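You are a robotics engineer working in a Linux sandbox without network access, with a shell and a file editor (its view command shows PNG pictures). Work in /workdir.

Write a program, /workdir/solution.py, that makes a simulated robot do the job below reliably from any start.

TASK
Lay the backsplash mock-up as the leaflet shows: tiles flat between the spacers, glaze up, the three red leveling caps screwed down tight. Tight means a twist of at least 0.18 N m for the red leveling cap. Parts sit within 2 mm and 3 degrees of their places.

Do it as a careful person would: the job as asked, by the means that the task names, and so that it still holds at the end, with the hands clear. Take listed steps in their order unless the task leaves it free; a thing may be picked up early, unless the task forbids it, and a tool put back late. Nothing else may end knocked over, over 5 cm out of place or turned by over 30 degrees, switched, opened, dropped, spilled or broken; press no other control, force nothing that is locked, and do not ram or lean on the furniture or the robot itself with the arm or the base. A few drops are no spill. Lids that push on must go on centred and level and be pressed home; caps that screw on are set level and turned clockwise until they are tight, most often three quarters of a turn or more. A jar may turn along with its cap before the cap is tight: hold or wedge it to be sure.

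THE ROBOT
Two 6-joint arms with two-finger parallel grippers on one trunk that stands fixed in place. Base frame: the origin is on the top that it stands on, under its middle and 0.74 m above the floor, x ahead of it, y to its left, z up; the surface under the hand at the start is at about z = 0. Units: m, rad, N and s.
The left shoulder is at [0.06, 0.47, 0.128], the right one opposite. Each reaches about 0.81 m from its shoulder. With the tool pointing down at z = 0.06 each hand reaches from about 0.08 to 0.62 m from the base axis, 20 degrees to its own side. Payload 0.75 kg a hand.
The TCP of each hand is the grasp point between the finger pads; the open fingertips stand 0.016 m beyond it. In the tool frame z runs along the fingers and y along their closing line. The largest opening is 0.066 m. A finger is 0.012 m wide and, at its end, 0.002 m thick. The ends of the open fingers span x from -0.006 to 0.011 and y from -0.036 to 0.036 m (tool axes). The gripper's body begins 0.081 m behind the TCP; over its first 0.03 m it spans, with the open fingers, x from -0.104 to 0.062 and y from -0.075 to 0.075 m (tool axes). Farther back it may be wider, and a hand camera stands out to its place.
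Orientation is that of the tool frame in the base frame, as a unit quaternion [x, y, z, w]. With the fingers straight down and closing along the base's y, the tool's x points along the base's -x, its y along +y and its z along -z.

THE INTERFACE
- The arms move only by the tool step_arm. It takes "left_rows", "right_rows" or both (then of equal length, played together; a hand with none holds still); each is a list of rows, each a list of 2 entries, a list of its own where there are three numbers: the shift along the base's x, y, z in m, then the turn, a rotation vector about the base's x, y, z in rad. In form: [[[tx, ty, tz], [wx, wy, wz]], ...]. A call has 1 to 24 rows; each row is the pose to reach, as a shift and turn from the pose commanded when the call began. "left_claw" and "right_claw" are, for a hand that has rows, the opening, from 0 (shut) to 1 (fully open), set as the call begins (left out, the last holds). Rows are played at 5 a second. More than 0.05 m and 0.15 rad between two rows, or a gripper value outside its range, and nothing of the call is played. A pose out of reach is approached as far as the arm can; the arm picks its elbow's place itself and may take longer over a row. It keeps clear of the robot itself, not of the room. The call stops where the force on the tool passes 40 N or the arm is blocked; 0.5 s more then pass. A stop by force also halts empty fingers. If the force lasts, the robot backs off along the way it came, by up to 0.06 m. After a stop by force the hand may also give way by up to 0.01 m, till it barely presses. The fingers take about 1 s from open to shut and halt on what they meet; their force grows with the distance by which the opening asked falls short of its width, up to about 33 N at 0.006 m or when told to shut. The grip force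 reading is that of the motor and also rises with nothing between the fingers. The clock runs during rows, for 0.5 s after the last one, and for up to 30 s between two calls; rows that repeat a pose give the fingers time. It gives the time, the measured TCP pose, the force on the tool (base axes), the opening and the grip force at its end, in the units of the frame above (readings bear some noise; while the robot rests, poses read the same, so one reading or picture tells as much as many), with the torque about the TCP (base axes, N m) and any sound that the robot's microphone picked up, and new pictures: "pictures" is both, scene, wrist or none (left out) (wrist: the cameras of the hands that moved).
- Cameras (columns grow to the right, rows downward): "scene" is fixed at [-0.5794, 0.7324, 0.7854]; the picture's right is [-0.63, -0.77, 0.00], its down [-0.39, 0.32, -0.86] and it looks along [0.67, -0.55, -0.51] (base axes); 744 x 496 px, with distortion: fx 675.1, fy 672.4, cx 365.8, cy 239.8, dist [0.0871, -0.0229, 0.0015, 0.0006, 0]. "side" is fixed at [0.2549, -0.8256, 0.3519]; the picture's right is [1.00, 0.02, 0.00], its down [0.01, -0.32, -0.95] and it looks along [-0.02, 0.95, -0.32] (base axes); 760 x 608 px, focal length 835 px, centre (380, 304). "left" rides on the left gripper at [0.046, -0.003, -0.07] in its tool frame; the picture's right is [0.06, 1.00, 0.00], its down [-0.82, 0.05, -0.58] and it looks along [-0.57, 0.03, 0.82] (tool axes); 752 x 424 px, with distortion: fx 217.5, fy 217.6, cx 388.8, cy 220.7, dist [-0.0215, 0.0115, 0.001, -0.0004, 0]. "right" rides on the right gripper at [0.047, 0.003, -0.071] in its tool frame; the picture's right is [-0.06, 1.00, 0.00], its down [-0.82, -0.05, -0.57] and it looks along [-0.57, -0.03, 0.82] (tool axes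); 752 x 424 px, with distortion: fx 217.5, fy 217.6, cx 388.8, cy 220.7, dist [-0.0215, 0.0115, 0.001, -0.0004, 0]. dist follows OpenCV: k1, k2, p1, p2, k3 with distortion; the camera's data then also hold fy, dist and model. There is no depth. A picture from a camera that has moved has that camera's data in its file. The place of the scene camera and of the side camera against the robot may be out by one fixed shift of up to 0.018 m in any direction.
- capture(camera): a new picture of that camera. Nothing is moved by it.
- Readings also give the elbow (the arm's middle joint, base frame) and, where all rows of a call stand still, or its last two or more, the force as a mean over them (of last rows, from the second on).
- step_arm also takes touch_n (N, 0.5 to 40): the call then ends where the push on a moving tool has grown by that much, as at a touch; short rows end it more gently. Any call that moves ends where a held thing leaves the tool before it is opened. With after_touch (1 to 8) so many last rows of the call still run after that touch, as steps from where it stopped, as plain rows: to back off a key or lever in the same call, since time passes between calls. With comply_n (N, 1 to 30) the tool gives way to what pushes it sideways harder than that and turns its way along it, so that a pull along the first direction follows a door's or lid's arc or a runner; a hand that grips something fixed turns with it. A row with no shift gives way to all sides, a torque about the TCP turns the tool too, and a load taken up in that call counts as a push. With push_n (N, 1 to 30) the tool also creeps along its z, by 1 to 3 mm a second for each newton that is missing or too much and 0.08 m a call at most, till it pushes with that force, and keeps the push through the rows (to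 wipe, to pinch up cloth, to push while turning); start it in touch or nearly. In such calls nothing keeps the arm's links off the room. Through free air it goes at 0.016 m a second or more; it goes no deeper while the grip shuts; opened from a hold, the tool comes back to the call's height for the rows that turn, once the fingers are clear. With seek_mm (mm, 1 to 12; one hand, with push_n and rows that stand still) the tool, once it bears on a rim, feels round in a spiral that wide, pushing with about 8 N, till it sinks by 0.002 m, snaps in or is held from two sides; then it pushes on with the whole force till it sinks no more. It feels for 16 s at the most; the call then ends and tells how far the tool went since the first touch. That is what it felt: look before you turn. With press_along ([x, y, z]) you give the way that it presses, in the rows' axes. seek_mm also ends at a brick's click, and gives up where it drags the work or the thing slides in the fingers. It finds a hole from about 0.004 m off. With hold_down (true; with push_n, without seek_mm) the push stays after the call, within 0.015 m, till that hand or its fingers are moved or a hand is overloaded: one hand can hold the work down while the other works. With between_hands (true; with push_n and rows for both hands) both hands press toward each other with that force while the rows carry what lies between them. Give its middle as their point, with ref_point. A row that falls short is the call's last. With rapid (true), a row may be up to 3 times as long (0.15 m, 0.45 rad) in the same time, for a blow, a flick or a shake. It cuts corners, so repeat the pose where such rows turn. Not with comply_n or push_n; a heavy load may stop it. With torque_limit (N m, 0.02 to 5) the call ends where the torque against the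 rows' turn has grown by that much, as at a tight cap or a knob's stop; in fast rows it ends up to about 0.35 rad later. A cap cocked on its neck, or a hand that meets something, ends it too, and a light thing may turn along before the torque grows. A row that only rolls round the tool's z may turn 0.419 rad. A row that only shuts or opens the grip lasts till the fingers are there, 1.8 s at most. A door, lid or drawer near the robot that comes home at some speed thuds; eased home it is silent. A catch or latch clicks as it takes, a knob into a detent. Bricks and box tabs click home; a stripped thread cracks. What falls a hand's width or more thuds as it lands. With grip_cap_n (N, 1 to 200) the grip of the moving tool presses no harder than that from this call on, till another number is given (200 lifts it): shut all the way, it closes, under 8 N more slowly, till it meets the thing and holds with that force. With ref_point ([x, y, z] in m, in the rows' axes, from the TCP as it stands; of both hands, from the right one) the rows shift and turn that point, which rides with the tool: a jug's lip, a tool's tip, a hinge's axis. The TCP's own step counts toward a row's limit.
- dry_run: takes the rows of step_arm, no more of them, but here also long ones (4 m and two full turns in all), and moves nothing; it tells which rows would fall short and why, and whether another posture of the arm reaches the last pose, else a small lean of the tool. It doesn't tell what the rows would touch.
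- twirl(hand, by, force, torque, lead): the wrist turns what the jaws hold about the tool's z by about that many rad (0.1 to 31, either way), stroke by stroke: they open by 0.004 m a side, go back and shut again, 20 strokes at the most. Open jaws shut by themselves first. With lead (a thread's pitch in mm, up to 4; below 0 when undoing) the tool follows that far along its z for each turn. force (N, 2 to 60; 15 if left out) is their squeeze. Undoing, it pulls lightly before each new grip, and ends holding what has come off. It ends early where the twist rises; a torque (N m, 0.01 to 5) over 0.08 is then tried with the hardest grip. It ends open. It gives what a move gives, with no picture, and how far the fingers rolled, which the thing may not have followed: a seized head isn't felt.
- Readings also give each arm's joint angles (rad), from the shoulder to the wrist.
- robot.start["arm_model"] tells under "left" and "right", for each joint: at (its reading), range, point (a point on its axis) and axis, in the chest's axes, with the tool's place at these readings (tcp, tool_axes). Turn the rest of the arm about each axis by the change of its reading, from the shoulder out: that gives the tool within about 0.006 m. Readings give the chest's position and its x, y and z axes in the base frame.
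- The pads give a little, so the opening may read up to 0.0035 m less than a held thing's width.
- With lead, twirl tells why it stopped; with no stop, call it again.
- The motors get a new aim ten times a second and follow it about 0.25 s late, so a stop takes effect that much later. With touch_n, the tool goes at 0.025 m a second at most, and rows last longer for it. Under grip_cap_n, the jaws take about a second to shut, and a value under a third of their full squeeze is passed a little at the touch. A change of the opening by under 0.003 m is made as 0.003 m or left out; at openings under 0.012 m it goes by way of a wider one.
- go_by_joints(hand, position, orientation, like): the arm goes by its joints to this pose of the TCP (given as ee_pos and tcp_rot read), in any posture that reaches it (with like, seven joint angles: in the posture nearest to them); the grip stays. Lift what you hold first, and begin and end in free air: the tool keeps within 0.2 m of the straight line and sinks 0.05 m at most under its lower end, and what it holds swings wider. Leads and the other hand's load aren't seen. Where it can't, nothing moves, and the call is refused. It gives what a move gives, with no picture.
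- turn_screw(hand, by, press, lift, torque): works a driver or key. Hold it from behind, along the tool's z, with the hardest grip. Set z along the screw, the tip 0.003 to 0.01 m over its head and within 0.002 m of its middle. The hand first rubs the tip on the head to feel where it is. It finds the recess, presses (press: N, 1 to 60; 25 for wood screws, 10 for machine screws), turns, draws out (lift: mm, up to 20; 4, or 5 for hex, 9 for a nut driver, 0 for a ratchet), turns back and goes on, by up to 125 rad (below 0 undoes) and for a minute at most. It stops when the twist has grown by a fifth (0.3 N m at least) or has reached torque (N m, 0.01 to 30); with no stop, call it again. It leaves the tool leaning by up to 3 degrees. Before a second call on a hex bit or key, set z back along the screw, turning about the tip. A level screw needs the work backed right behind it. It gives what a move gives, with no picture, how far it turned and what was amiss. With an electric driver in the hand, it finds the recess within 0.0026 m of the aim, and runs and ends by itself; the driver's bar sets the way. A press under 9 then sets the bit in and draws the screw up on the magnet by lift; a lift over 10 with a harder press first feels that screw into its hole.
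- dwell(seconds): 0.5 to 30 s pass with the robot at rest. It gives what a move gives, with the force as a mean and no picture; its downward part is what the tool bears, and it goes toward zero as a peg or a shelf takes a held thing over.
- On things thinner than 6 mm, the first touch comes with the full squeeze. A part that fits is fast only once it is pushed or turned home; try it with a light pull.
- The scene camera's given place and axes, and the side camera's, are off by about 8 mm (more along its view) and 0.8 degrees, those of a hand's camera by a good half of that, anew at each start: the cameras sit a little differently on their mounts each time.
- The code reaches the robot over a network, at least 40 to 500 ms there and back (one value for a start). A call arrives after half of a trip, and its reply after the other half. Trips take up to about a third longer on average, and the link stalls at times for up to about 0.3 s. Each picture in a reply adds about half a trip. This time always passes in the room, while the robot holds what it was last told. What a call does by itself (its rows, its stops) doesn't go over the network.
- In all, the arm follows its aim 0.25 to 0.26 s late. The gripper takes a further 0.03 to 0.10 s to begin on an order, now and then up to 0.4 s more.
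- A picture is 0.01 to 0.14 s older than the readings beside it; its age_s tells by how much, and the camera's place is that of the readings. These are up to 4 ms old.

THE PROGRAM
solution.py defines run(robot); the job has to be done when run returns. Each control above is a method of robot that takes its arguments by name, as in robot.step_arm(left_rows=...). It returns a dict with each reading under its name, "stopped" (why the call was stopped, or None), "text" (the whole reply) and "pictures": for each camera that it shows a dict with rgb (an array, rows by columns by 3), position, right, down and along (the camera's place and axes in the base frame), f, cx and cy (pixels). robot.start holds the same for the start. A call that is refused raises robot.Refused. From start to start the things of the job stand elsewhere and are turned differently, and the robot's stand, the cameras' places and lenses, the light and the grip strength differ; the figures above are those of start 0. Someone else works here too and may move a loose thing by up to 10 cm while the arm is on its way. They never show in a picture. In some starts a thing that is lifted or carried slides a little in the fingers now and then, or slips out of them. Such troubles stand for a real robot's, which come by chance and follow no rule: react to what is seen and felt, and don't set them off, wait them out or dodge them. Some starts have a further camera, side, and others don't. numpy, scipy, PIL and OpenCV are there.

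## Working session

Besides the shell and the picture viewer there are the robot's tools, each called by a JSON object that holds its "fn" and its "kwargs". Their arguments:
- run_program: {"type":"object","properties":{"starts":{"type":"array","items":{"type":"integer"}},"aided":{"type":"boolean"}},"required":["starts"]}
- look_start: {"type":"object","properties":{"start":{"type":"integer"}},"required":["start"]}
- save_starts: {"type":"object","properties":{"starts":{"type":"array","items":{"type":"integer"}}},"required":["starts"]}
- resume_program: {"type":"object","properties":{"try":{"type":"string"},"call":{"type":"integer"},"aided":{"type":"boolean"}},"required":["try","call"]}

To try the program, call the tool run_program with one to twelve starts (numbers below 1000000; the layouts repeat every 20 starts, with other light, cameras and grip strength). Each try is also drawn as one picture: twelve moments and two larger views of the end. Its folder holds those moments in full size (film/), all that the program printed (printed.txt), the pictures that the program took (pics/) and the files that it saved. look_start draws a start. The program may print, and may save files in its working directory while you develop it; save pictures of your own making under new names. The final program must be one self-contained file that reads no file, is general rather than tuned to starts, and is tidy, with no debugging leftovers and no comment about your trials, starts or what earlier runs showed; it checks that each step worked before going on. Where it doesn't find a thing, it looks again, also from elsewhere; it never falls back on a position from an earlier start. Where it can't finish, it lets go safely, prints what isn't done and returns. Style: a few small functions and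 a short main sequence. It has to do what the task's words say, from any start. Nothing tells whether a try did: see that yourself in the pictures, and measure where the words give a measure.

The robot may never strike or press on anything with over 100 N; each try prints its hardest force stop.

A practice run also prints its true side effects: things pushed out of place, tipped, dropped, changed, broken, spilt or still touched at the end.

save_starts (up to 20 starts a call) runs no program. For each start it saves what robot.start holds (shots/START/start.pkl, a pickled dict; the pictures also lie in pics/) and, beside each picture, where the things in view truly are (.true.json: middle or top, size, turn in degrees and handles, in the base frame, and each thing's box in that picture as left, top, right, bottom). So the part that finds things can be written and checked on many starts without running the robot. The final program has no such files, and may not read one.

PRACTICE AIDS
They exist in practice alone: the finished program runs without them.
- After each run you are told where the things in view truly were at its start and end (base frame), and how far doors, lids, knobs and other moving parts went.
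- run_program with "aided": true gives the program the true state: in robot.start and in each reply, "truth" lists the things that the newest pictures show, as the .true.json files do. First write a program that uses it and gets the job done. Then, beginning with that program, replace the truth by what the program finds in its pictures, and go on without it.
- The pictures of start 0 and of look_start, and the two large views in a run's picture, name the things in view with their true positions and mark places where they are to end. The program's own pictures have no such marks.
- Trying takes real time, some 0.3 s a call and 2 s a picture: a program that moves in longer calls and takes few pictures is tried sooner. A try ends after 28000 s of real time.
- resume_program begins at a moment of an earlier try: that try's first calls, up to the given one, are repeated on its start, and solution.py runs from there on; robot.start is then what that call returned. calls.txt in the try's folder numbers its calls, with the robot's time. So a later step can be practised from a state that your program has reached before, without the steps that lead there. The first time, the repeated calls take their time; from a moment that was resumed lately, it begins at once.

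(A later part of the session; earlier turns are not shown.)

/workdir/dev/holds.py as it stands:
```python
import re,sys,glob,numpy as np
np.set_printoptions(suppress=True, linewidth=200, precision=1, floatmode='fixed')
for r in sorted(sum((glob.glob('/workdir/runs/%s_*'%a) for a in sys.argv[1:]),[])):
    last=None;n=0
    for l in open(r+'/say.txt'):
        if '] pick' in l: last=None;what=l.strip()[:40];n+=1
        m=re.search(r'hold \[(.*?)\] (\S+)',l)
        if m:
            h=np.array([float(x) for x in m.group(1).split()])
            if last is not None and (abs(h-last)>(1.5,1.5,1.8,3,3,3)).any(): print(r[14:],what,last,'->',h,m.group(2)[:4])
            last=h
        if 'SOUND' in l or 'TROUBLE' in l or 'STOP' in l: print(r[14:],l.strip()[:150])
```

{"fn": "run_program", "kwargs": {"starts": [26,29,33,21,22,25,28,30,32,37,39,43], "aided": true}}

```text
start 26: the program ran to its end; ended at 1121 s after 677 calls; force stops 0; side effects: none; picture: runs/023_start26/film.png
truly, at the start (base frame, m): tile backer board middle [0.324, -0.01, 0.032], turned -91.0 degrees; white field tile middle [0.268, 0.366, 0.021], turned -90.0 degrees; white field tile middle [0.268, 0.234, 0.021], turned -90.0 degrees; white field tile middle [0.35, 0.234, 0.021], turned -90.0 degrees; white field tile middle [0.432, 0.366, 0.021], turned -90.0 degrees; green accent tile middle [0.35, 0.366, 0.021], turned -90.0 degrees; green half tile middle [0.368, -0.25, 0.021], turned -85.0 degrees; green half tile middle [0.376, -0.336, 0.021], turned -85.0 degrees; red leveling cap middle [0.288, -0.218, 0.026], turned -75.0 degrees; red leveling cap middle [0.287, -0.301, 0.026], turned -85.0 degrees; red leveling cap middle [0.283, -0.391, 0.026], turned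 -138.0 degrees; small tile carrier middle [0.332, -0.297, 0.008], turned -85.0 degrees; black accent tile middle [0.432, 0.234, 0.021], turned -90.0 degrees; wide tile carrier middle [0.35, 0.3, 0.008], turned -90.0 degrees; orange crew t-shirt middle [0.557, -0.418, 0.044], its own corners (two of the hem, then the upper outer ends) [[0.463, -0.425, 0.003], [0.567, -0.399, 0.002], [0.476, -0.546, 0.012], [0.488, -0.358, 0.001]], the middle of its top edge [0.667, -0.449, 0.005], 12% lying open; tile leaflet middle [0.593, 0.007, 0.133], turned -88.0 degrees
truly, at the end (base frame, m): tile backer board middle [0.324, -0.011, 0.032], turned -91.0 degrees; white field tile middle [0.277, -0.061, 0.035], turned -91.0 degrees; white field tile middle [0.379, -0.063, 0.035], turned -91.0 degrees; white field tile middle [0.381, 0.039, 0.035], turned -91.0 degrees; white field tile middle [0.279, 0.04, 0.035], turned -91.0 degrees; green accent tile middle [0.329, -0.012, 0.035], turned -91.0 degrees; green half tile middle [0.331, 0.065, 0.035], turned 179.0 degrees; green half tile middle [0.328, -0.087, 0.035], turned 179.0 degrees; red leveling cap middle [0.304, 0.04, 0.056], turned 63.0 degrees; red leveling cap middle [0.354, -0.012, 0.056], turned 86.0 degrees; red leveling cap middle [0.302, -0.062, 0.056], turned 34.0 degrees; wide tile carrier middle [0.35, 0.3, 0.008], turned -90.0 degrees; small tile carrier middle [0.332, -0.297, 0.008], turned -85.0 degrees; black accent tile middle [0.432, 0.234, 0.021], turned -90.0 degrees; orange crew t-shirt middle [0.557, -0.418, 0.044], its own corners (two of the hem, then the upper outer ends) [[0.463, -0.425, 0.003], [0.567, -0.399, 0.002], [0.476, -0.546, 0.012], [0.488, -0.358, 0.001]], the middle of its top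 edge [0.667, -0.449, 0.005], 12% lying open; tile leaflet middle [0.593, 0.007, 0.133], turned -88.0 degrees

start 29: the program ran to its end; ended at 1048 s after 661 calls; force stops 0; side effects: none; picture: runs/023_start29/film.png
truly, at the start (base frame, m): tile backer board middle [0.325, 0.018, 0.032], turned -90.0 degrees; white field tile middle [0.282, 0.373, 0.021], turned -92.0 degrees; white field tile middle [0.276, 0.241, 0.021], turned -92.0 degrees; white field tile middle [0.358, 0.238, 0.021], turned -92.0 degrees; white field tile middle [0.446, 0.366, 0.021], turned -92.0 degrees; green accent tile middle [0.364, 0.37, 0.021], turned -92.0 degrees; green half tile middle [0.396, -0.229, 0.021], turned 136.0 degrees; green half tile middle [0.385, -0.33, 0.021], turned -88.0 degrees; red leveling cap middle [0.31, -0.208, 0.026], turned -86.0 degrees; red leveling cap middle [0.3, -0.271, 0.026], turned -113.0 degrees; red leveling cap middle [0.301, -0.362, 0.026], turned -88.0 degrees; small tile carrier middle [0.344, -0.288, 0.008], turned -88.0 degrees; black accent tile middle [0.44, 0.234, 0.021], turned -92.0 degrees; wide tile carrier middle [0.361, 0.304, 0.008], turned -92.0 degrees; tile leaflet middle [0.623, 0.041, 0.133], turned -90.0 degrees; orange crew t-shirt middle [0.557, -0.418, 0.044], its own corners (two of the hem, then the upper outer ends) [[0.463, -0.425, 0.003], [0.567, -0.399, 0.002], [0.476, -0.546, 0.012], [0.488, -0.358, 0.001]], the middle of its top edge [0.667, -0.449, 0.005], 12% lying open
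truly, at the end (base frame, m): tile backer board middle [0.324, 0.017, 0.032], turned -91.0 degrees; white field tile middle [0.279, 0.068, 0.035], turned -90.0 degrees; white field tile middle [0.381, 0.067, 0.035], turned -91.0 degrees; white field tile middle [0.379, -0.035, 0.035], turned -91.0 degrees; white field tile middle [0.278, -0.033, 0.035], turned -91.0 degrees; green accent tile middle [0.329, 0.017, 0.035], turned -91.0 degrees; green half tile middle [0.33, 0.093, 0.035], turned -1.0 degrees; green half tile middle [0.328, -0.06, 0.035], turned 179.0 degrees; red leveling cap middle [0.304, 0.068, 0.056], turned 117.0 degrees; red leveling cap middle [0.355, 0.016, 0.056], turned 93.0 degrees; red leveling cap middle [0.303, -0.034, 0.056], turned 87.0 degrees; wide tile carrier middle [0.361, 0.304, 0.008], turned -92.0 degrees; small tile carrier middle [0.344, -0.288, 0.008], turned -88.0 degrees; black accent tile middle [0.44, 0.234, 0.021], turned -92.0 degrees; orange crew t-shirt middle [0.557, -0.418, 0.044], its own corners (two of the hem, then the upper outer ends) [[0.463, -0.425, 0.003], [0.567, -0.399, 0.002], [0.476, -0.546, 0.012], [0.488, -0.358, 0.001]], the middle of its top edge [0.667, -0.449, 0.005], 12% lying open; tile leaflet middle [0.623, 0.041, 0.133], turned -90.0 degrees

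start 33: the program ran to its end; ended at 1305 s after 846 calls; force stops 0; side effects: none; picture: runs/023_start33/film.png
truly, at the start (base frame, m): tile backer board middle [0.304, 0.023, 0.032], turned 177.0 degrees; white field tile middle [0.268, 0.366, 0.021], turned -90.0 degrees; white field tile middle [0.268, 0.234, 0.021], turned -90.0 degrees; white field tile middle [0.35, 0.234, 0.021], turned -90.0 degrees; white field tile middle [0.432, 0.366, 0.021], turned -90.0 degrees; green accent tile middle [0.35, 0.366, 0.021], turned -90.0 degrees; green half tile middle [0.39, -0.228, 0.021], turned 85.0 degrees; green half tile middle [0.395, -0.327, 0.021], turned -94.0 degrees; red leveling cap middle [0.318, -0.207, 0.026], turned -94.0 degrees; red leveling cap middle [0.313, -0.279, 0.026], turned -94.0 degrees; red leveling cap middle [0.309, -0.37, 0.026], turned 166.0 degrees; black accent tile middle [0.432, 0.234, 0.021], turned -90.0 degrees; wide tile carrier middle [0.35, 0.3, 0.008], turned -90.0 degrees; small tile carrier middle [0.358, -0.282, 0.008], turned -94.0 degrees; tile leaflet middle [0.607, -0.004, 0.133], turned -85.0 degrees; orange crew t-shirt middle [0.557, -0.417, 0.044], its own corners (two of the hem, then the upper outer ends) [[0.463, -0.425, 0.003], [0.567, -0.399, 0.002], [0.476, -0.546, 0.012], [0.488, -0.358, 0.001]], the middle of its top edge [0.667, -0.449, 0.005], 12% lying open
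truly, at the end (base frame, m): tile backer board middle [0.303, 0.024, 0.032], turned 178.0 degrees; white field tile middle [0.356, 0.067, 0.035], turned -2.0 degrees; white field tile middle [0.352, -0.034, 0.035], turned 178.0 degrees; white field tile middle [0.251, -0.03, 0.035], turned -2.0 degrees; white field tile middle [0.255, 0.072, 0.035], turned 178.0 degrees; green accent tile middle [0.303, 0.019, 0.035], turned -2.0 degrees; green half tile middle [0.38, 0.016, 0.035], turned -92.0 degrees; green half tile middle [0.227, 0.022, 0.035], turned 88.0 degrees; red leveling cap middle [0.355, 0.042, 0.056], turned 86.0 degrees; red leveling cap middle [0.253, 0.046, 0.056], turned 76.0 degrees; red leveling cap middle [0.302, -0.007, 0.056], turned -11.0 degrees; wide tile carrier middle [0.35, 0.3, 0.008], turned -90.0 degrees; small tile carrier middle [0.358, -0.282, 0.008], turned -94.0 degrees; black accent tile middle [0.432, 0.234, 0.021], turned -90.0 degrees; orange crew t-shirt middle [0.557, -0.417, 0.044], its own corners (two of the hem, then the upper outer ends) [[0.463, -0.425, 0.003], [0.567, -0.399, 0.002], [0.476, -0.546, 0.012], [0.488, -0.358, 0.001]], the middle of its top edge [0.667, -0.449, 0.005], 12% lying open

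start 21: the program ran to its end; ended at 1297 s after 734 calls; force stops 0; side effects: none; picture: runs/023_start21/film.png
truly, at the start (base frame, m): tile backer board middle [0.329, 0.011, 0.032], turned -93.0 degrees; white field tile middle [0.268, 0.366, 0.021], turned -90.0 degrees; white field tile middle [0.268, 0.234, 0.021], turned -90.0 degrees; white field tile middle [0.35, 0.234, 0.021], turned -90.0 degrees; white field tile middle [0.432, 0.366, 0.021], turned -90.0 degrees; green accent tile middle [0.35, 0.366, 0.021], turned -90.0 degrees; green half tile middle [0.374, -0.253, 0.021], turned -97.0 degrees; green half tile middle [0.364, -0.339, 0.021], turned -97.0 degrees; red leveling cap middle [0.293, -0.215, 0.026], turned -97.0 degrees; red leveling cap middle [0.284, -0.286, 0.026], turned -97.0 degrees; red leveling cap middle [0.276, -0.357, 0.026], turned -97.0 degrees; black accent tile middle [0.432, 0.234, 0.021], turned -90.0 degrees; small tile carrier middle [0.329, -0.291, 0.008], turned -97.0 degrees; wide tile carrier middle [0.35, 0.3, 0.008], turned -90.0 degrees; tile leaflet middle [0.583, 0.024, 0.133], turned -90.0 degrees; orange crew t-shirt middle [0.557, -0.418, 0.044], its own corners (two of the hem, then the upper outer ends) [[0.463, -0.425, 0.003], [0.567, -0.399, 0.002], [0.476, -0.546, 0.012], [0.488, -0.358, 0.001]], the middle of its top edge [0.667, -0.449, 0.005], 12% lying open
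truly, at the end (base frame, m): tile backer board middle [0.326, 0.012, 0.032], turned -93.0 degrees; white field tile middle [0.283, 0.065, 0.035], turned -93.0 degrees; white field tile middle [0.384, 0.059, 0.035], turned -93.0 degrees; white field tile middle [0.379, -0.042, 0.035], turned -93.0 degrees; white field tile middle [0.278, -0.037, 0.035], turned -93.0 degrees; green accent tile middle [0.332, 0.012, 0.035], turned -93.0 degrees; green half tile middle [0.335, 0.087, 0.035], turned 177.0 degrees; green half tile middle [0.328, -0.065, 0.035], turned 177.0 degrees; red leveling cap middle [0.308, 0.063, 0.056], turned -17.0 degrees; red leveling cap middle [0.357, 0.01, 0.056], turned 118.0 degrees; red leveling cap middle [0.303, -0.038, 0.056], turned 79.0 degrees; wide tile carrier middle [0.35, 0.3, 0.008], turned -90.0 degrees; small tile carrier middle [0.329, -0.291, 0.008], turned -97.0 degrees; black accent tile middle [0.432, 0.234, 0.021], turned -90.0 degrees; orange crew t-shirt middle [0.557, -0.418, 0.044], its own corners (two of the hem, then the upper outer ends) [[0.463, -0.425, 0.003], [0.567, -0.399, 0.002], [0.476, -0.546, 0.012], [0.488, -0.358, 0.001]], the middle of its top edge [0.667, -0.449, 0.005], 12% lying open; tile leaflet middle [0.583, 0.024, 0.133], turned -90.0 degrees

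start 22: the program ran to its end; ended at 1308 s after 879 calls; force stops 0; side effects: none; picture: runs/023_start22/film.png
truly, at the start (base frame, m): tile backer board middle [0.317, -0.005, 0.032], turned 176.0 degrees; white field tile middle [0.277, 0.362, 0.021], turned -91.0 degrees; white field tile middle [0.275, 0.23, 0.021], turned -91.0 degrees; white field tile middle [0.357, 0.229, 0.021], turned -91.0 degrees; white field tile middle [0.441, 0.361, 0.021], turned -91.0 degrees; green accent tile middle [0.359, 0.361, 0.021], turned -91.0 degrees; green half tile middle [0.376, -0.229, 0.021], turned -86.0 degrees; green half tile middle [0.382, -0.315, 0.021], turned -86.0 degrees; red leveling cap middle [0.289, -0.206, 0.026], turned -86.0 degrees; red leveling cap middle [0.294, -0.278, 0.026], turned -86.0 degrees; red leveling cap middle [0.28, -0.364, 0.026], turned 78.0 degrees; small tile carrier middle [0.339, -0.275, 0.008], turned -86.0 degrees; black accent tile middle [0.439, 0.229, 0.021], turned -91.0 degrees; wide tile carrier middle [0.358, 0.295, 0.008], turned -91.0 degrees; tile leaflet middle [0.609, 0.056, 0.133], turned -88.0 degrees; orange crew t-shirt middle [0.557, -0.418, 0.044], its own corners (two of the hem, then the upper outer ends) [[0.463, -0.425, 0.003], [0.567, -0.399, 0.002], [0.476, -0.546, 0.012], [0.488, -0.358, 0.001]], the middle of its top edge [0.667, -0.449, 0.005], 12% lying open
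truly, at the end (base frame, m): tile backer board middle [0.316, -0.007, 0.032], turned 176.0 degrees; white field tile middle [0.369, 0.036, 0.035], turned -4.0 degrees; white field tile middle [0.363, -0.066, 0.035], turned -4.0 degrees; white field tile middle [0.261, -0.059, 0.035], turned -4.0 degrees; white field tile middle [0.268, 0.043, 0.035], turned 176.0 degrees; green accent tile middle [0.315, -0.012, 0.035], turned -4.0 degrees; green half tile middle [0.392, -0.017, 0.035], turned 86.0 degrees; green half tile middle [0.239, -0.006, 0.035], turned -94.0 degrees; red leveling cap middle [0.368, 0.01, 0.056], turned 87.0 degrees; red leveling cap middle [0.266, 0.017, 0.056], turned 86.0 degrees; red leveling cap middle [0.314, -0.037, 0.056], turned -104.0 degrees; wide tile carrier middle [0.36, 0.295, 0.008], turned -91.0 degrees; small tile carrier middle [0.339, -0.275, 0.008], turned -86.0 degrees; black accent tile middle [0.441, 0.228, 0.021], turned -91.0 degrees; orange crew t-shirt middle [0.557, -0.418, 0.044], its own corners (two of the hem, then the upper outer ends) [[0.463, -0.425, 0.003], [0.567, -0.399, 0.002], [0.476, -0.546, 0.012], [0.488, -0.358, 0.001]], the middle of its top edge [0.667, -0.449, 0.005], 12% lying open; tile leaflet middle [0.609, 0.056, 0.133], turned -88.0 degrees

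start 25: the program ran to its end; ended at 935 s after 575 calls; force stops 0; side effects: none; picture: runs/023_start25/film.png
truly, at the start (base frame, m): tile backer board middle [0.295, -0.005, 0.032], turned 169.0 degrees; white field tile middle [0.276, 0.366, 0.021], turned -90.0 degrees; white field tile middle [0.276, 0.234, 0.021], turned -90.0 degrees; white field tile middle [0.358, 0.234, 0.021], turned -90.0 degrees; white field tile middle [0.44, 0.367, 0.021], turned -90.0 degrees; green accent tile middle [0.358, 0.366, 0.021], turned -90.0 degrees; green half tile middle [0.352, -0.262, 0.021], turned -80.0 degrees; green half tile middle [0.376, -0.335, 0.021], turned -151.0 degrees; red leveling cap middle [0.263, -0.249, 0.026], turned -80.0 degrees; red leveling cap middle [0.286, -0.302, 0.026], turned 159.0 degrees; red leveling cap middle [0.289, -0.39, 0.026], turned -80.0 degrees; black accent tile middle [0.44, 0.235, 0.021], turned -90.0 degrees; wide tile carrier middle [0.358, 0.3, 0.008], turned -90.0 degrees; small tile carrier middle [0.32, -0.312, 0.008], turned -80.0 degrees; tile leaflet middle [0.601, 0.023, 0.133], turned -88.0 degrees; orange crew t-shirt middle [0.557, -0.418, 0.044], its own corners (two of the hem, then the upper outer ends) [[0.463, -0.425, 0.003], [0.567, -0.399, 0.002], [0.476, -0.546, 0.012], [0.488, -0.358, 0.001]], the middle of its top edge [0.667, -0.449, 0.005], 12% lying open
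truly, at the end (base frame, m): tile backer board middle [0.293, -0.003, 0.032], turned 171.0 degrees; white field tile middle [0.234, -0.049, 0.035], turned -9.0 degrees; white field tile middle [0.334, -0.066, 0.035], turned -9.0 degrees; white field tile middle [0.351, 0.034, 0.035], turned -9.0 degrees; white field tile middle [0.25, 0.051, 0.035], turned 171.0 degrees; green accent tile middle [0.292, -0.007, 0.035], turned -9.0 degrees; green half tile middle [0.367, -0.02, 0.035], turned -99.0 degrees; green half tile middle [0.216, 0.005, 0.035], turned 171.0 degrees; red leveling cap middle [0.346, 0.009, 0.056], turned 22.0 degrees; red leveling cap middle [0.246, 0.026, 0.056], turned -18.0 degrees; red leveling cap middle [0.288, -0.033, 0.056], turned 99.0 degrees; wide tile carrier middle [0.363, 0.3, 0.008], turned -90.0 degrees; small tile carrier middle [0.32, -0.312, 0.008], turned -80.0 degrees; black accent tile middle [0.445, 0.234, 0.021], turned -90.0 degrees; orange crew t-shirt middle [0.557, -0.418, 0.044], its own corners (two of the hem, then the upper outer ends) [[0.463, -0.425, 0.003], [0.567, -0.399, 0.002], [0.476, -0.546, 0.012], [0.488, -0.358, 0.001]], the middle of its top edge [0.667, -0.449, 0.005], 12% lying open; tile leaflet middle [0.601, 0.023, 0.133], turned -88.0 degrees

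start 28: the program ran to its end; ended at 1128 s after 709 calls; force stops 0; side effects: none; picture: runs/023_start28/film.png
truly, at the start (base frame, m): tile backer board middle [0.311, 0.004, 0.032], turned -168.0 degrees; white field tile middle [0.27, 0.364, 0.021], turned -87.0 degrees; white field tile middle [0.277, 0.232, 0.021], turned -87.0 degrees; white field tile middle [0.359, 0.237, 0.021], turned -87.0 degrees; white field tile middle [0.433, 0.374, 0.021], turned -87.0 degrees; green accent tile middle [0.351, 0.369, 0.021], turned -87.0 degrees; green half tile middle [0.379, -0.231, 0.021], turned -105.0 degrees; green half tile middle [0.376, -0.321, 0.021], turned -81.0 degrees; red leveling cap middle [0.274, -0.22, 0.026], turned -81.0 degrees; red leveling cap middle [0.285, -0.292, 0.026], turned -81.0 degrees; red leveling cap middle [0.297, -0.363, 0.026], turned -81.0 degrees; small tile carrier middle [0.33, -0.285, 0.008], turned -81.0 degrees; black accent tile middle [0.441, 0.242, 0.021], turned -87.0 degrees; wide tile carrier middle [0.355, 0.303, 0.008], turned -87.0 degrees; tile leaflet middle [0.605, -0.016, 0.133], turned -88.0 degrees; orange crew t-shirt middle [0.557, -0.418, 0.044], its own corners (two of the hem, then the upper outer ends) [[0.463, -0.425, 0.003], [0.567, -0.399, 0.002], [0.476, -0.546, 0.012], [0.488, -0.358, 0.001]], the middle of its top edge [0.667, -0.449, 0.005], 12% lying open
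truly, at the end (base frame, m): tile backer board middle [0.31, 0.002, 0.032], turned -167.0 degrees; white field tile middle [0.349, 0.058, 0.035], turned 13.0 degrees; white field tile middle [0.372, -0.041, 0.035], turned 13.0 degrees; white field tile middle [0.272, -0.064, 0.035], turned 13.0 degrees; white field tile middle [0.25, 0.035, 0.035], turned 13.0 degrees; green accent tile middle [0.311, -0.003, 0.035], turned 13.0 degrees; green half tile middle [0.385, 0.014, 0.035], turned 13.0 degrees; green half tile middle [0.236, -0.02, 0.035], turned -77.0 degrees; red leveling cap middle [0.355, 0.033, 0.056], turned 123.0 degrees; red leveling cap middle [0.255, 0.01, 0.056], turned 99.0 degrees; red leveling cap middle [0.316, -0.028, 0.056], turned 90.0 degrees; wide tile carrier middle [0.358, 0.303, 0.008], turned -87.0 degrees; small tile carrier middle [0.327, -0.282, 0.008], turned -84.0 degrees; black accent tile middle [0.443, 0.241, 0.021], turned -87.0 degrees; orange crew t-shirt middle [0.557, -0.418, 0.044], its own corners (two of the hem, then the upper outer ends) [[0.463, -0.425, 0.003], [0.567, -0.399, 0.002], [0.476, -0.546, 0.012], [0.488, -0.358, 0.001]], the middle of its top edge [0.667, -0.449, 0.005], 12% lying open; tile leaflet middle [0.605, -0.016, 0.133], turned -88.0 degrees

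start 30: the program ran to its end; ended at 1026 s after 654 calls; force stops 0; side effects: none; picture: runs/023_start30/film.png
truly, at the start (base frame, m): tile backer board middle [0.334, 0.006, 0.032], turned 2.0 degrees; white field tile middle [0.268, 0.366, 0.021], turned -90.0 degrees; white field tile middle [0.268, 0.234, 0.021], turned -90.0 degrees; white field tile middle [0.35, 0.234, 0.021], turned -90.0 degrees; white field tile middle [0.432, 0.366, 0.021], turned -90.0 degrees; green accent tile middle [0.35, 0.366, 0.021], turned -90.0 degrees; green half tile middle [0.392, -0.232, 0.021], turned 15.0 degrees; green half tile middle [0.391, -0.307, 0.021], turned -81.0 degrees; red leveling cap middle [0.29, -0.206, 0.026], turned -81.0 degrees; red leveling cap middle [0.301, -0.277, 0.026], turned -81.0 degrees; red leveling cap middle [0.311, -0.348, 0.026], turned -81.0 degrees; small tile carrier middle [0.345, -0.271, 0.008], turned -81.0 degrees; black accent tile middle [0.432, 0.234, 0.021], turned -90.0 degrees; tile leaflet middle [0.619, -0.003, 0.133], turned -89.0 degrees; wide tile carrier middle [0.35, 0.3, 0.008], turned -90.0 degrees; orange crew t-shirt middle [0.557, -0.418, 0.044], its own corners (two of the hem, then the upper outer ends) [[0.463, -0.425, 0.003], [0.567, -0.399, 0.002], [0.476, -0.546, 0.012], [0.488, -0.358, 0.001]], the middle of its top edge [0.667, -0.449, 0.005], 12% lying open
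truly, at the end (base frame, m): tile backer board middle [0.329, 0.005, 0.032], turned 2.0 degrees; white field tile middle [0.279, -0.043, 0.035], turned 2.0 degrees; white field tile middle [0.276, 0.059, 0.035], turned 2.0 degrees; white field tile middle [0.378, 0.062, 0.035], turned 2.0 degrees; white field tile middle [0.381, -0.04, 0.035], turned 2.0 degrees; green accent tile middle [0.329, 0.01, 0.035], turned 2.0 degrees; green half tile middle [0.406, 0.012, 0.035], turned -178.0 degrees; green half tile middle [0.253, 0.008, 0.035], turned -88.0 degrees; red leveling cap middle [0.328, 0.035, 0.056], turned 87.0 degrees; red leveling cap middle [0.381, -0.014, 0.056], turned 89.0 degrees; red leveling cap middle [0.279, -0.017, 0.056], turned 100.0 degrees; wide tile carrier middle [0.346, 0.299, 0.008], turned -89.0 degrees; small tile carrier middle [0.345, -0.27, 0.008], turned -81.0 degrees; black accent tile middle [0.429, 0.235, 0.021], turned -89.0 degrees; orange crew t-shirt middle [0.557, -0.418, 0.044], its own corners (two of the hem, then the upper outer ends) [[0.463, -0.425, 0.003], [0.567, -0.399, 0.002], [0.476, -0.546, 0.012], [0.488, -0.358, 0.001]], the middle of its top edge [0.667, -0.449, 0.005], 12% lying open

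start 32: the program ran to its end; ended at 1495 s after 948 calls; force stops 1, the hardest at 40 N; side effects: none; picture: runs/023_start32/film.png
truly, at the start (base frame, m): tile backer board middle [0.331, -0.009, 0.032], turned 173.0 degrees; white field tile middle [0.267, 0.36, 0.021], turned -88.0 degrees; white field tile middle [0.271, 0.228, 0.021], turned -88.0 degrees; white field tile middle [0.353, 0.231, 0.021], turned -88.0 degrees; white field tile middle [0.431, 0.365, 0.021], turned -88.0 degrees; green accent tile middle [0.349, 0.363, 0.021], turned -88.0 degrees; green half tile middle [0.368, -0.237, 0.021], turned -88.0 degrees; green half tile middle [0.371, -0.323, 0.021], turned -88.0 degrees; red leveling cap middle [0.283, -0.21, 0.026], turned -88.0 degrees; red leveling cap middle [0.285, -0.282, 0.026], turned -88.0 degrees; red leveling cap middle [0.287, -0.354, 0.026], turned -88.0 degrees; black accent tile middle [0.435, 0.233, 0.021], turned -88.0 degrees; wide tile carrier middle [0.351, 0.297, 0.008], turned -88.0 degrees; small tile carrier middle [0.33, -0.281, 0.008], turned -88.0 degrees; tile leaflet middle [0.606, 0.02, 0.133], turned -91.0 degrees; orange crew t-shirt middle [0.557, -0.417, 0.044], its own corners (two of the hem, then the upper outer ends) [[0.463, -0.425, 0.003], [0.567, -0.399, 0.002], [0.476, -0.546, 0.012], [0.488, -0.358, 0.001]], the middle of its top edge [0.667, -0.449, 0.005], 12% lying open
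truly, at the end (base frame, m): tile backer board middle [0.33, -0.009, 0.032], turned 174.0 degrees; white field tile middle [0.385, 0.032, 0.035], turned -6.0 degrees; white field tile middle [0.375, -0.07, 0.035], turned -5.0 degrees; white field tile middle [0.274, -0.06, 0.035], turned -5.0 degrees; white field tile middle [0.284, 0.041, 0.035], turned 174.0 degrees; green accent tile middle [0.33, -0.014, 0.035], turned -6.0 degrees; green half tile middle [0.405, -0.022, 0.035], turned 85.0 degrees; green half tile middle [0.254, -0.007, 0.035], turned -95.0 degrees; red leveling cap middle [0.383, 0.006, 0.056], turned 89.0 degrees; red leveling cap middle [0.281, 0.016, 0.056], turned 61.0 degrees; red leveling cap middle [0.327, -0.04, 0.056], turned 84.0 degrees; wide tile carrier middle [0.351, 0.297, 0.008], turned -88.0 degrees; small tile carrier middle [0.33, -0.281, 0.008], turned -88.0 degrees; black accent tile middle [0.435, 0.233, 0.021], turned -88.0 degrees; orange crew t-shirt middle [0.557, -0.417, 0.044], its own corners (two of the hem, then the upper outer ends) [[0.463, -0.425, 0.003], [0.567, -0.399, 0.002], [0.476, -0.546, 0.012], [0.488, -0.358, 0.001]], the middle of its top edge [0.667, -0.449, 0.005], 12% lying open; tile leaflet middle [0.606, 0.02, 0.133], turned -91.0 degrees

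start 37: the program ran to its end; ended at 1099 s after 654 calls; force stops 0; side effects: none; picture: runs/023_start37/film.png
truly, at the start (base frame, m): tile backer board middle [0.29, -0.046, 0.032], turned -18.0 degrees; white field tile middle [0.262, 0.317, 0.021], turned -87.0 degrees; white field tile middle [0.269, 0.185, 0.021], turned -87.0 degrees; white field tile middle [0.351, 0.189, 0.021], turned -87.0 degrees; white field tile middle [0.426, 0.325, 0.021], turned -87.0 degrees; green accent tile middle [0.344, 0.321, 0.021], turned -87.0 degrees; green half tile middle [0.39, -0.291, 0.021], turned -92.0 degrees; green half tile middle [0.379, -0.362, 0.021], turned -62.0 degrees; red leveling cap middle [0.306, -0.259, 0.026], turned -92.0 degrees; red leveling cap middle [0.289, -0.341, 0.026], turned 48.0 degrees; red leveling cap middle [0.301, -0.402, 0.026], turned -92.0 degrees; small tile carrier middle [0.348, -0.332, 0.008], turned -92.0 degrees; black accent tile middle [0.433, 0.194, 0.021], turned -87.0 degrees; wide tile carrier middle [0.347, 0.255, 0.008], turned -87.0 degrees; tile leaflet middle [0.612, -0.073, 0.133], turned -94.0 degrees; orange crew t-shirt middle [0.557, -0.467, 0.044], its own corners (two of the hem, then the upper outer ends) [[0.463, -0.475, 0.003], [0.567, -0.449, 0.002], [0.476, -0.596, 0.012], [0.488, -0.408, 0.001]], the middle of its top edge [0.667, -0.499, 0.005], 12% lying open
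truly, at the end (base frame, m): tile backer board middle [0.287, -0.05, 0.032], turned -19.0 degrees; white field tile middle [0.224, -0.076, 0.035], turned -19.0 degrees; white field tile middle [0.258, 0.021, 0.035], turned -19.0 degrees; white field tile middle [0.354, -0.014, 0.035], turned -20.0 degrees; white field tile middle [0.32, -0.11, 0.035], turned -20.0 degrees; green accent tile middle [0.289, -0.045, 0.035], turned 160.0 degrees; green half tile middle [0.361, -0.07, 0.035], turned 70.0 degrees; green half tile middle [0.217, -0.019, 0.035], turned -109.0 degrees; red leveling cap middle [0.297, -0.021, 0.056], turned 87.0 degrees; red leveling cap middle [0.329, -0.086, 0.056], turned -142.0 degrees; red leveling cap middle [0.232, -0.052, 0.056], turned 91.0 degrees; wide tile carrier middle [0.347, 0.255, 0.008], turned -87.0 degrees; small tile carrier middle [0.348, -0.332, 0.008], turned -92.0 degrees; black accent tile middle [0.433, 0.194, 0.021], turned -87.0 degrees; orange crew t-shirt middle [0.557, -0.467, 0.044], its own corners (two of the hem, then the upper outer ends) [[0.463, -0.475, 0.003], [0.567, -0.449, 0.002], [0.476, -0.596, 0.012], [0.488, -0.408, 0.001]], the middle of its top edge [0.667, -0.499, 0.005], 12% lying open; tile leaflet middle [0.612, -0.073, 0.133], turned -94.0 degrees

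start 39: the program ran to its end; ended at 1460 s after 847 calls; force stops 0; side effects: none; picture: runs/023_start39/film.png
truly, at the start (base frame, m): tile backer board middle [0.32, -0.043, 0.032], turned -85.0 degrees; white field tile middle [0.263, 0.319, 0.021], turned -90.0 degrees; white field tile middle [0.263, 0.187, 0.021], turned -90.0 degrees; white field tile middle [0.345, 0.187, 0.021], turned -90.0 degrees; white field tile middle [0.427, 0.319, 0.021], turned -90.0 degrees; green accent tile middle [0.345, 0.319, 0.021], turned -90.0 degrees; green half tile middle [0.385, -0.289, 0.021], turned -89.0 degrees; green half tile middle [0.386, -0.375, 0.021], turned -89.0 degrees; red leveling cap middle [0.316, -0.248, 0.026], turned -123.0 degrees; red leveling cap middle [0.301, -0.334, 0.026], turned -89.0 degrees; red leveling cap middle [0.308, -0.425, 0.026], turned 7.0 degrees; black accent tile middle [0.427, 0.187, 0.021], turned -90.0 degrees; wide tile carrier middle [0.345, 0.253, 0.008], turned -90.0 degrees; tile leaflet middle [0.607, -0.005, 0.133], turned -94.0 degrees; small tile carrier middle [0.346, -0.333, 0.008], turned -89.0 degrees; orange crew t-shirt middle [0.557, -0.468, 0.044], its own corners (two of the hem, then the upper outer ends) [[0.463, -0.475, 0.003], [0.567, -0.449, 0.002], [0.476, -0.596, 0.012], [0.488, -0.408, 0.001]], the middle of its top edge [0.667, -0.499, 0.005], 12% lying open
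truly, at the end (base frame, m): tile backer board middle [0.316, -0.047, 0.032], turned -86.0 degrees; white field tile middle [0.267, 0.0, 0.035], turned -86.0 degrees; white field tile middle [0.368, 0.008, 0.035], turned -86.0 degrees; white field tile middle [0.375, -0.094, 0.035], turned -87.0 degrees; white field tile middle [0.274, -0.101, 0.035], turned 94.0 degrees; green accent tile middle [0.321, -0.047, 0.035], turned -86.0 degrees; green half tile middle [0.316, 0.029, 0.035], turned -176.0 degrees; green half tile middle [0.326, -0.123, 0.035], turned -176.0 degrees; red leveling cap middle [0.292, 0.002, 0.056], turned 42.0 degrees; red leveling cap middle [0.346, -0.045, 0.056], turned 75.0 degrees; red leveling cap middle [0.299, -0.099, 0.056], turned -156.0 degrees; wide tile carrier middle [0.345, 0.253, 0.008], turned -90.0 degrees; small tile carrier middle [0.346, -0.333, 0.008], turned -89.0 degrees; black accent tile middle [0.427, 0.187, 0.021], turned -90.0 degrees; orange crew t-shirt middle [0.557, -0.468, 0.044], its own corners (two of the hem, then the upper outer ends) [[0.463, -0.475, 0.003], [0.567, -0.449, 0.002], [0.476, -0.596, 0.012], [0.488, -0.408, 0.001]], the middle of its top edge [0.667, -0.499, 0.005], 12% lying open

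start 43: the program ran to its end; ended at 1127 s after 720 calls; force stops 0; side effects: none; picture: runs/023_start43/film.png
truly, at the start (base frame, m): tile backer board middle [0.352, 0.003, 0.032], turned -83.0 degrees; white field tile middle [0.268, 0.366, 0.021], turned -90.0 degrees; white field tile middle [0.268, 0.234, 0.021], turned -90.0 degrees; white field tile middle [0.35, 0.234, 0.021], turned -90.0 degrees; white field tile middle [0.432, 0.366, 0.021], turned -90.0 degrees; green accent tile middle [0.35, 0.366, 0.021], turned -90.0 degrees; green half tile middle [0.349, -0.238, 0.021], turned 118.0 degrees; green half tile middle [0.385, -0.33, 0.021], turned -79.0 degrees; red leveling cap middle [0.279, -0.235, 0.026], turned -79.0 degrees; red leveling cap middle [0.293, -0.305, 0.026], turned -79.0 degrees; red leveling cap middle [0.324, -0.361, 0.026], turned -15.0 degrees; small tile carrier middle [0.337, -0.296, 0.008], turned -79.0 degrees; black accent tile middle [0.432, 0.234, 0.021], turned -90.0 degrees; wide tile carrier middle [0.35, 0.3, 0.008], turned -90.0 degrees; tile leaflet middle [0.605, -0.019, 0.133], turned -90.0 degrees; orange crew t-shirt middle [0.557, -0.417, 0.044], its own corners (two of the hem, then the upper outer ends) [[0.463, -0.425, 0.003], [0.567, -0.399, 0.002], [0.476, -0.546, 0.012], [0.488, -0.358, 0.001]], the middle of its top edge [0.667, -0.449, 0.005], 12% lying open
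truly, at the end (base frame, m): tile backer board middle [0.351, 0.002, 0.032], turned -83.0 degrees; white field tile middle [0.3, 0.047, 0.035], turned -83.0 degrees; white field tile middle [0.401, 0.06, 0.035], turned -83.0 degrees; white field tile middle [0.413, -0.041, 0.035], turned -83.0 degrees; white field tile middle [0.312, -0.054, 0.035], turned -83.0 degrees; green accent tile middle [0.356, 0.003, 0.035], turned -83.0 degrees; green half tile middle [0.347, 0.079, 0.035], turned 7.0 degrees; green half tile middle [0.366, -0.073, 0.035], turned 7.0 degrees; red leveling cap middle [0.325, 0.05, 0.056], turned 60.0 degrees; red leveling cap middle [0.382, 0.006, 0.056], turned 93.0 degrees; red leveling cap middle [0.337, -0.051, 0.056], turned 157.0 degrees; wide tile carrier middle [0.35, 0.3, 0.008], turned -90.0 degrees; small tile carrier middle [0.337, -0.296, 0.008], turned -79.0 degrees; black accent tile middle [0.432, 0.234, 0.021], turned -90.0 degrees; orange crew t-shirt middle [0.557, -0.417, 0.044], its own corners (two of the hem, then the upper outer ends) [[0.463, -0.425, 0.003], [0.567, -0.399, 0.002], [0.476, -0.546, 0.012], [0.488, -0.358, 0.001]], the middle of its top edge [0.667, -0.449, 0.005], 12% lying open; tile leaflet middle [0.605, -0.019, 0.133], turned -90.0 degrees
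```

```bash
cd /workdir && python dev/sum.py 023 | grep -v ' true \[.*tight' | cut -c1-180; python dev/holds.py 023 | grep -v 'torque grew\|TROUBLE' | cut -c1-160; python dev/seat.py 023 | cut -c1-200
```

```text
023_start21 Wr. W.. A. Hr.. H..... W.. W. Cr.... Cr.... C.... twist 0.45 0.34 0.39 push z -3.1..2.6 [1297] real 1907 cpu 43
023_start22 Wr. Wr.. A. H........ H.. W.. W.. Cr.... C.... C.... twist 0.45 0.34 0.38 push z -3.7..4.6 [1308] real 1964 cpu 51
     H..... [504] TROUBLE the green half tile does not settle between its spacers
     W [806] STOP left stopped in row 5 (left hand): the held thing left the tool; the commanded pose is now the measured one
     W [810] TROUBLE the white tile is not in the fingers
023_start25 Wr. W.. A. H.. H.. W.. W. Cr.... C.... C.... twist 0.35 0.35 0.41 push z -3.9..1.6 [935] real 1429 cpu 36
023_start26 Wr.. W. A. Hr.. H.. Wr.. W.. Cr.... C.... C.... twist 0.38 0.36 0.35 push z -3.3..1.3 [1121] real 1662 cpu 42
023_start28 Wr... Wr.. A. Hr... H.. W.. W. Cr.... C.... C.... twist 0.33 0.33 0.33 0.37 push z -4.3..0.9 [1128] real 1715 cpu 43
     H [541] hold [ 0.0  0.2 -1.3 -1.1 -1.8 -0.9] 46.800000000000004 FAR
023_start29 Wr.. W. A. Hr.. H.. W.. W.. Cr.... Cr.... C.... twist 0.34 0.34 0.35 push z -2.0..2.0 [1048] real 1563 cpu 40
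023_start30 W.. W.. A. Hr.. H.. Wr. W.. Cr.... C.... C.... twist 0.33 0.46 0.33 push z -1.8..3.2 [1026] real 1553 cpu 43
     A [189] STOP left stopped in row 3 (left hand): the held thing left the tool; the commanded pose is now the measured one
     A [190] TROUBLE the green accent tile is not in the fingers
023_start32 Wrr.. Wrr.. A. H.. H....... W.. W.. Cr.... C.... C.... twist 0.36 0.33 0.35 push z -4.4..1.4 [1495] real 2151 cpu 65
     W [42] STOP left stopped in row 5 (left hand): the held thing left the tool; the commanded pose is now the measured one
     Wr [48] TROUBLE the white tile is not in the fingers
     Wrr [118] STOP left stopped in row 1 (left hand): the force on the tool passed its limit at 40 N (the readings are from after the stop
     Wr [247] TROUBLE the board is not where it was
     A [433] STOP left stopped in row 3 (left hand): the held thing left the tool; the commanded pose is now the measured one
     A [434] TROUBLE the green accent tile is not in the fingers
     H..... [845] TROUBLE the green half tile does not settle between its spacers
     C [1251] TROUBLE the leveling cap is not where it was seen
023_start33 Wr.. W.. A. Hr... H... W.. W.. Cr.... Cr.... C.... twist 0.37 0.35 0.34 push z -2.7..1.5 [1305] real 1934 cpu 50
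     W [171] STOP left stopped in row 7 (left hand): the held thing left the tool; the commanded pose is now the measured one
     W [171] TROUBLE the left arm was stopped: stopped in row 7 (left hand): the held thing left the tool; the commanded pose is now the 
     W [213] STOP left stopped in row 6 (left hand): the held thing left the tool; the commanded pose is now the measured one
     W [219] TROUBLE the white tile is not in the fingers
     C [1154] TROUBLE the leveling cap is not where it was seen
023_start37 Wr.. W. Ar. H.. H.. Wr.. Wr.. C.... C.... C.... twist 0.37 0.35 0.33 0.34 push z -3.5..1.8 [1099] real 1683 cpu 39
023_start39 Wr.. W.. Ar. Hr...... H... Wr.. W.. C.... C.... C.... twist 0.39 0.41 0.38 push z -3.5..2.6 [1460] real 2111 cpu 48
     Hr..... [663] TROUBLE the green half tile does not settle between its spacers
023_start43 Wrr.. W.. A. Hr.. H.. Wr.. W.. Cr.... C.... C.... twist 0.35 0.36 0.34 push z -1.8..1.8 [1127] real 1705 cpu 49
     Wr [74] STOP right stopped in row 4 (right hand): the held thing left the tool; the commanded pose is now the measured one
     Wr [76] TROUBLE the white tile is not in the fingers
023_start22 [283] pick right green half tile 0.0 [ 0.2 -0.0  0.2 -0.0 -1.4  0.0] -> [-0.2  0.4 -1.8 -0.0 -1.5  0.0] 46.9
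023_start22 [806] STOP left stopped in row 5 (left hand): the held thing left the tool; the commanded pose is now the measured one
023_start22 [971] pick left leveling cap 0.0 [-0.4 -0.1  0.2  0.2 -0.4  0.2] -> [-0.4  0.1 -3.6  0.4 -1.3  0.2] 25.8
023_start25 [23] pick left white tile 0.0 [-0.1 -0.4  1.0 -0.2  0.3  0.4] -> [ 0.6 -0.2  0.2  0.2 -3.2  0.4] 47.1
023_start28 [383] pick left green half tile 0.0 [ 0.1 -0.2  1.1  0.1 -0.2 -0.2] -> [ 0.0 -0.7 -2.7 -0.9 -1.1 -0.7] 46.8
023_start28 [516] pick right green half tile 0.0 [ 0.0 -0.6  0.8 -1.6  2.4  0.1] -> [-1.0 -0.4  1.5 -3.7  5.9 -1.2] 46.8
023_start28 [516] pick right green half tile 0.0 [-1.0 -0.4  1.5 -3.7  5.9 -1.2] -> [ 0.0  0.2 -1.3 -1.1 -1.8 -0.9] 46.8
023_start28 [784] pick left leveling cap 0.0 [-0.3 -0.2  2.3 -0.0 -0.4 -0.1] -> [-0.3 -0.1 -1.0  0.1 -2.0 -0.1] 25.6
023_start30 [189] STOP left stopped in row 3 (left hand): the held thing left the tool; the commanded pose is now the measured one
023_start30 [224] pick left green accent tile 0.0 [-0.5 -0.1  1.6  0.0  0.4  0.9] -> [ 0.2 -0.4  1.1 -1.1 -3.6  0.6] 47.0
023_start32 [42] STOP left stopped in row 5 (left hand): the held thing left the tool; the commanded pose is now the measured one
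023_start32 [118] STOP left stopped in row 1 (left hand): the force on the tool passed its limit at 40 N (the readings are from after the stop); the commanded p
023_start32 [433] STOP left stopped in row 3 (left hand): the held thing left the tool; the commanded pose is now the measured one
023_start32 [525] pick right green half tile 0.0 [-0.4 -0.0  1.0 -0.2  1.2 -0.2] -> [-0.8 -0.0 -1.2 -0.3  1.8 -0.2] 46.9
023_start32 [622] pick right green half tile 0.0 [-0.0 -0.2  0.9 -0.5  3.1 -0.2] -> [ 2.0 -0.3 -0.2 -0.5  0.5 -0.5] 47.1
023_start33 [171] STOP left stopped in row 7 (left hand): the held thing left the tool; the commanded pose is now the measured one
023_start33 [213] STOP left stopped in row 6 (left hand): the held thing left the tool; the commanded pose is now the measured one
023_start33 [243] pick left white tile 0.0 [ 0.1 -0.4  1.8 -0.0 -0.2  0.1] -> [ 1.8 -0.9  0.9 -0.2 -0.5  0.0] 47.1
023_start33 [557] pick right green half tile 0.0 [-0.3  0.1  2.5  1.6 -0.1  0.2] -> [-1.6  1.8 -2.5  1.4 -3.0  0.6] 46.8
023_start37 [24] pick left white tile 0.0 [-0.2 -0.2  0.1 -0.5 -0.0 -1.0] -> [ 1.8  0.1  0.2  0.1 -1.0 -0.7] 47.3
023_start37 [626] pick left white tile 0.0 [-1.1 -0.1  1.1  0.5  0.7  0.6] -> [0.6 0.1 0.6 0.1 0.2 0.5] 47.3
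023_start39 [76] pick right white tile 0.0 [ 0.4 -0.2 -0.0 -1.4  1.1 -0.5] -> [ 3.2  0.4 -2.5 -1.0  1.5 -0.1] 47.3
023_start43 [74] STOP right stopped in row 4 (right hand): the held thing left the tool; the commanded pose is now the measured one
023_start43 [450] pick right green half tile 0.0 [ 3.0 -0.4  0.3 -2.4 -4.0 -0.8] -> [ 3.6  0.0 -3.2 -0.2 -6.1 -0.2] 46.8
023_start43 [612] pick right white tile 0.0 [ 0.0 -0.3  1.4 -1.5  0.3  0.0] -> [ 3.4 -1.1  0.6 -1.3 -3.0 -0.1] 47.1
023_start43 [612] pick right white tile 0.0 [ 3.4 -1.1  0.6 -1.3 -3.0 -0.1] -> [ 3.8 -1.0 -1.9 -1.5 -1.4 -0.5] 47.1
W seated 48 z [0.6 1.3 1.4 1.7 2.8 5.2] off [0.7 0.7 1.3 1.4] yaw [0.4 0.8] ratio [0.91, 0.93, 0.94]
W raised 39 z [2.0 2.1 2.2 2.2 2.3 2.4] off [0.7 1.8 2.2 2.2 2.3 2.3] yaw [2.2 2.3] ratio [0.61, 0.65, 0.66, 0.71]
     ('W', np.float64(3.0), array([-0.2, -0.7,  2.1, -6.5,  0.8, -2.3]), 0.9, array([ 0.2,  0.1,  0.1, -0.0,  0.0, -0.0]), 0.34, '023_start33[737]')
     ('W', np.float64(3.0), array([ 3.8, -0.6,  2.0, -0.6, -2.7, -1.0]), 0.88, array([ 2.4, -1.1,  0.1, -0.0, -0.0, -1.5]), 0.58, '023_start43[647]')
A seated 12 z [-0.3 -0.2 -0.2 -0.1 -0.1  0.1] off [0.5 0.5 0.5 0.6] yaw [0.3 0.5] ratio [0.87, 0.88, 0.94]
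H seated 24 z [0.3 0.5 0.7 0.7 0.7 2.1] off [0.6 0.6 0.7 0.8] yaw [0.3 0.4] ratio [0.82, 0.84, 0.88]
H raised 46 z [1.4 1.4 1.5 1.6 1.6 1.7] off [0.3 0.3 0.4 0.5 0.6 0.7] yaw [6.0 6.1] ratio [0.59, 0.59, 0.6, 0.61]
     ('H', np.float64(3.0), array([-1.4,  0.2,  1.6,  0.5,  3.9, -5.4]), 0.92, array([-0.6, -0.0,  0.1,  0.0, -0.0, -0.9]), 0.34, '023_start22[370]')
     ('H', np.float64(3.0), array([-1.1,  0.4,  1.4,  0.4,  3.6, -5.5]), 0.86, array([-0.0, -0.1,  0.0,  0.0,  0.0, -0.6]), 0.37, '023_start22[406]')
     ('H', np.float64(3.0), array([-1.6,  0.3,  1.8,  0.1,  3.2, -4.6]), 0.88, array([-1.3, -0.3, -0.0,  0.0, -0.0, -1.8]), 0.45, '023_start22[441]')
     ('H', np.float64(3.0), array([-1.3,  0.3,  1.4,  1.1,  3.4, -5.6]), 0.91, array([-0.7, -0.1,  0.1,  0.0,  0.0, -0.6]), 0.35, '023_start22[479]')
     ('H', np.float64(3.0), array([-1.0,  0.3,  1.7,  0.7,  3.4, -6.1]), 0.87, array([-0.4, -0.1,  0.0,  0.0, -0.0, -0.9]), 0.36, '023_start22[534]')
     ('H', np.float64(3.0), array([-0.8,  0.5,  1.5,  0.2,  4.1, -5.8]), 0.82, array([ 0.1, -0.2,  0.0,  0.0,  0.0, -0.8]), 0.39, '023_start22[570]')
     ('H', np.float64(3.0), array([ 4.6, -0.1,  2.0, -1.6, -3.9, -0.5]), 0.99, array([ 0.6,  0.2,  0.0, -0.0, -0.0,  0.5]), 0.45, '023_start30[376]')
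     ('H', np.float64(3.0), array([ 0.5,  0.7,  1.6, -1.5, -7.3,  5.3]), 0.72, array([0.7, 0.2, 0.0, 0.0, 0.0, 0.8]), 0.42, '023_start32[744]')
     ('H', np.float64(3.0), array([ 1.0,  0.2,  2.0,  2.0, -6.7,  4.1]), 0.85, array([ 1.0,  0.2,  0.0, -0.0, -0.0,  0.8]), 0.44, '023_start32[780]')
     ('H', np.float64(3.0), array([ 0.7,  0.2,  2.1,  1.1, -5.6,  5.1]), 0.76, array([ 0.7,  0.1,  0.0,  0.0, -0.0,  0.9]), 0.43, '023_start32[814]')
     ('H', np.float64(3.0), array([ 1.5, -0.2,  2.1,  2.2, -7.8,  1.9]), 0.83, array([ 1.8, -0.3,  0.0,  0.0, -0.0,  0.3]), 0.5, '023_start33[647]')
     ('H', np.float64(3.0), array([-6.3, -0.3,  1.8, -0.8,  3.3,  0.7]), 0.97, array([-0.0,  0.0,  0.0, -0.0,  0.0, -0.5]), 0.52, '023_start43[420]')
```

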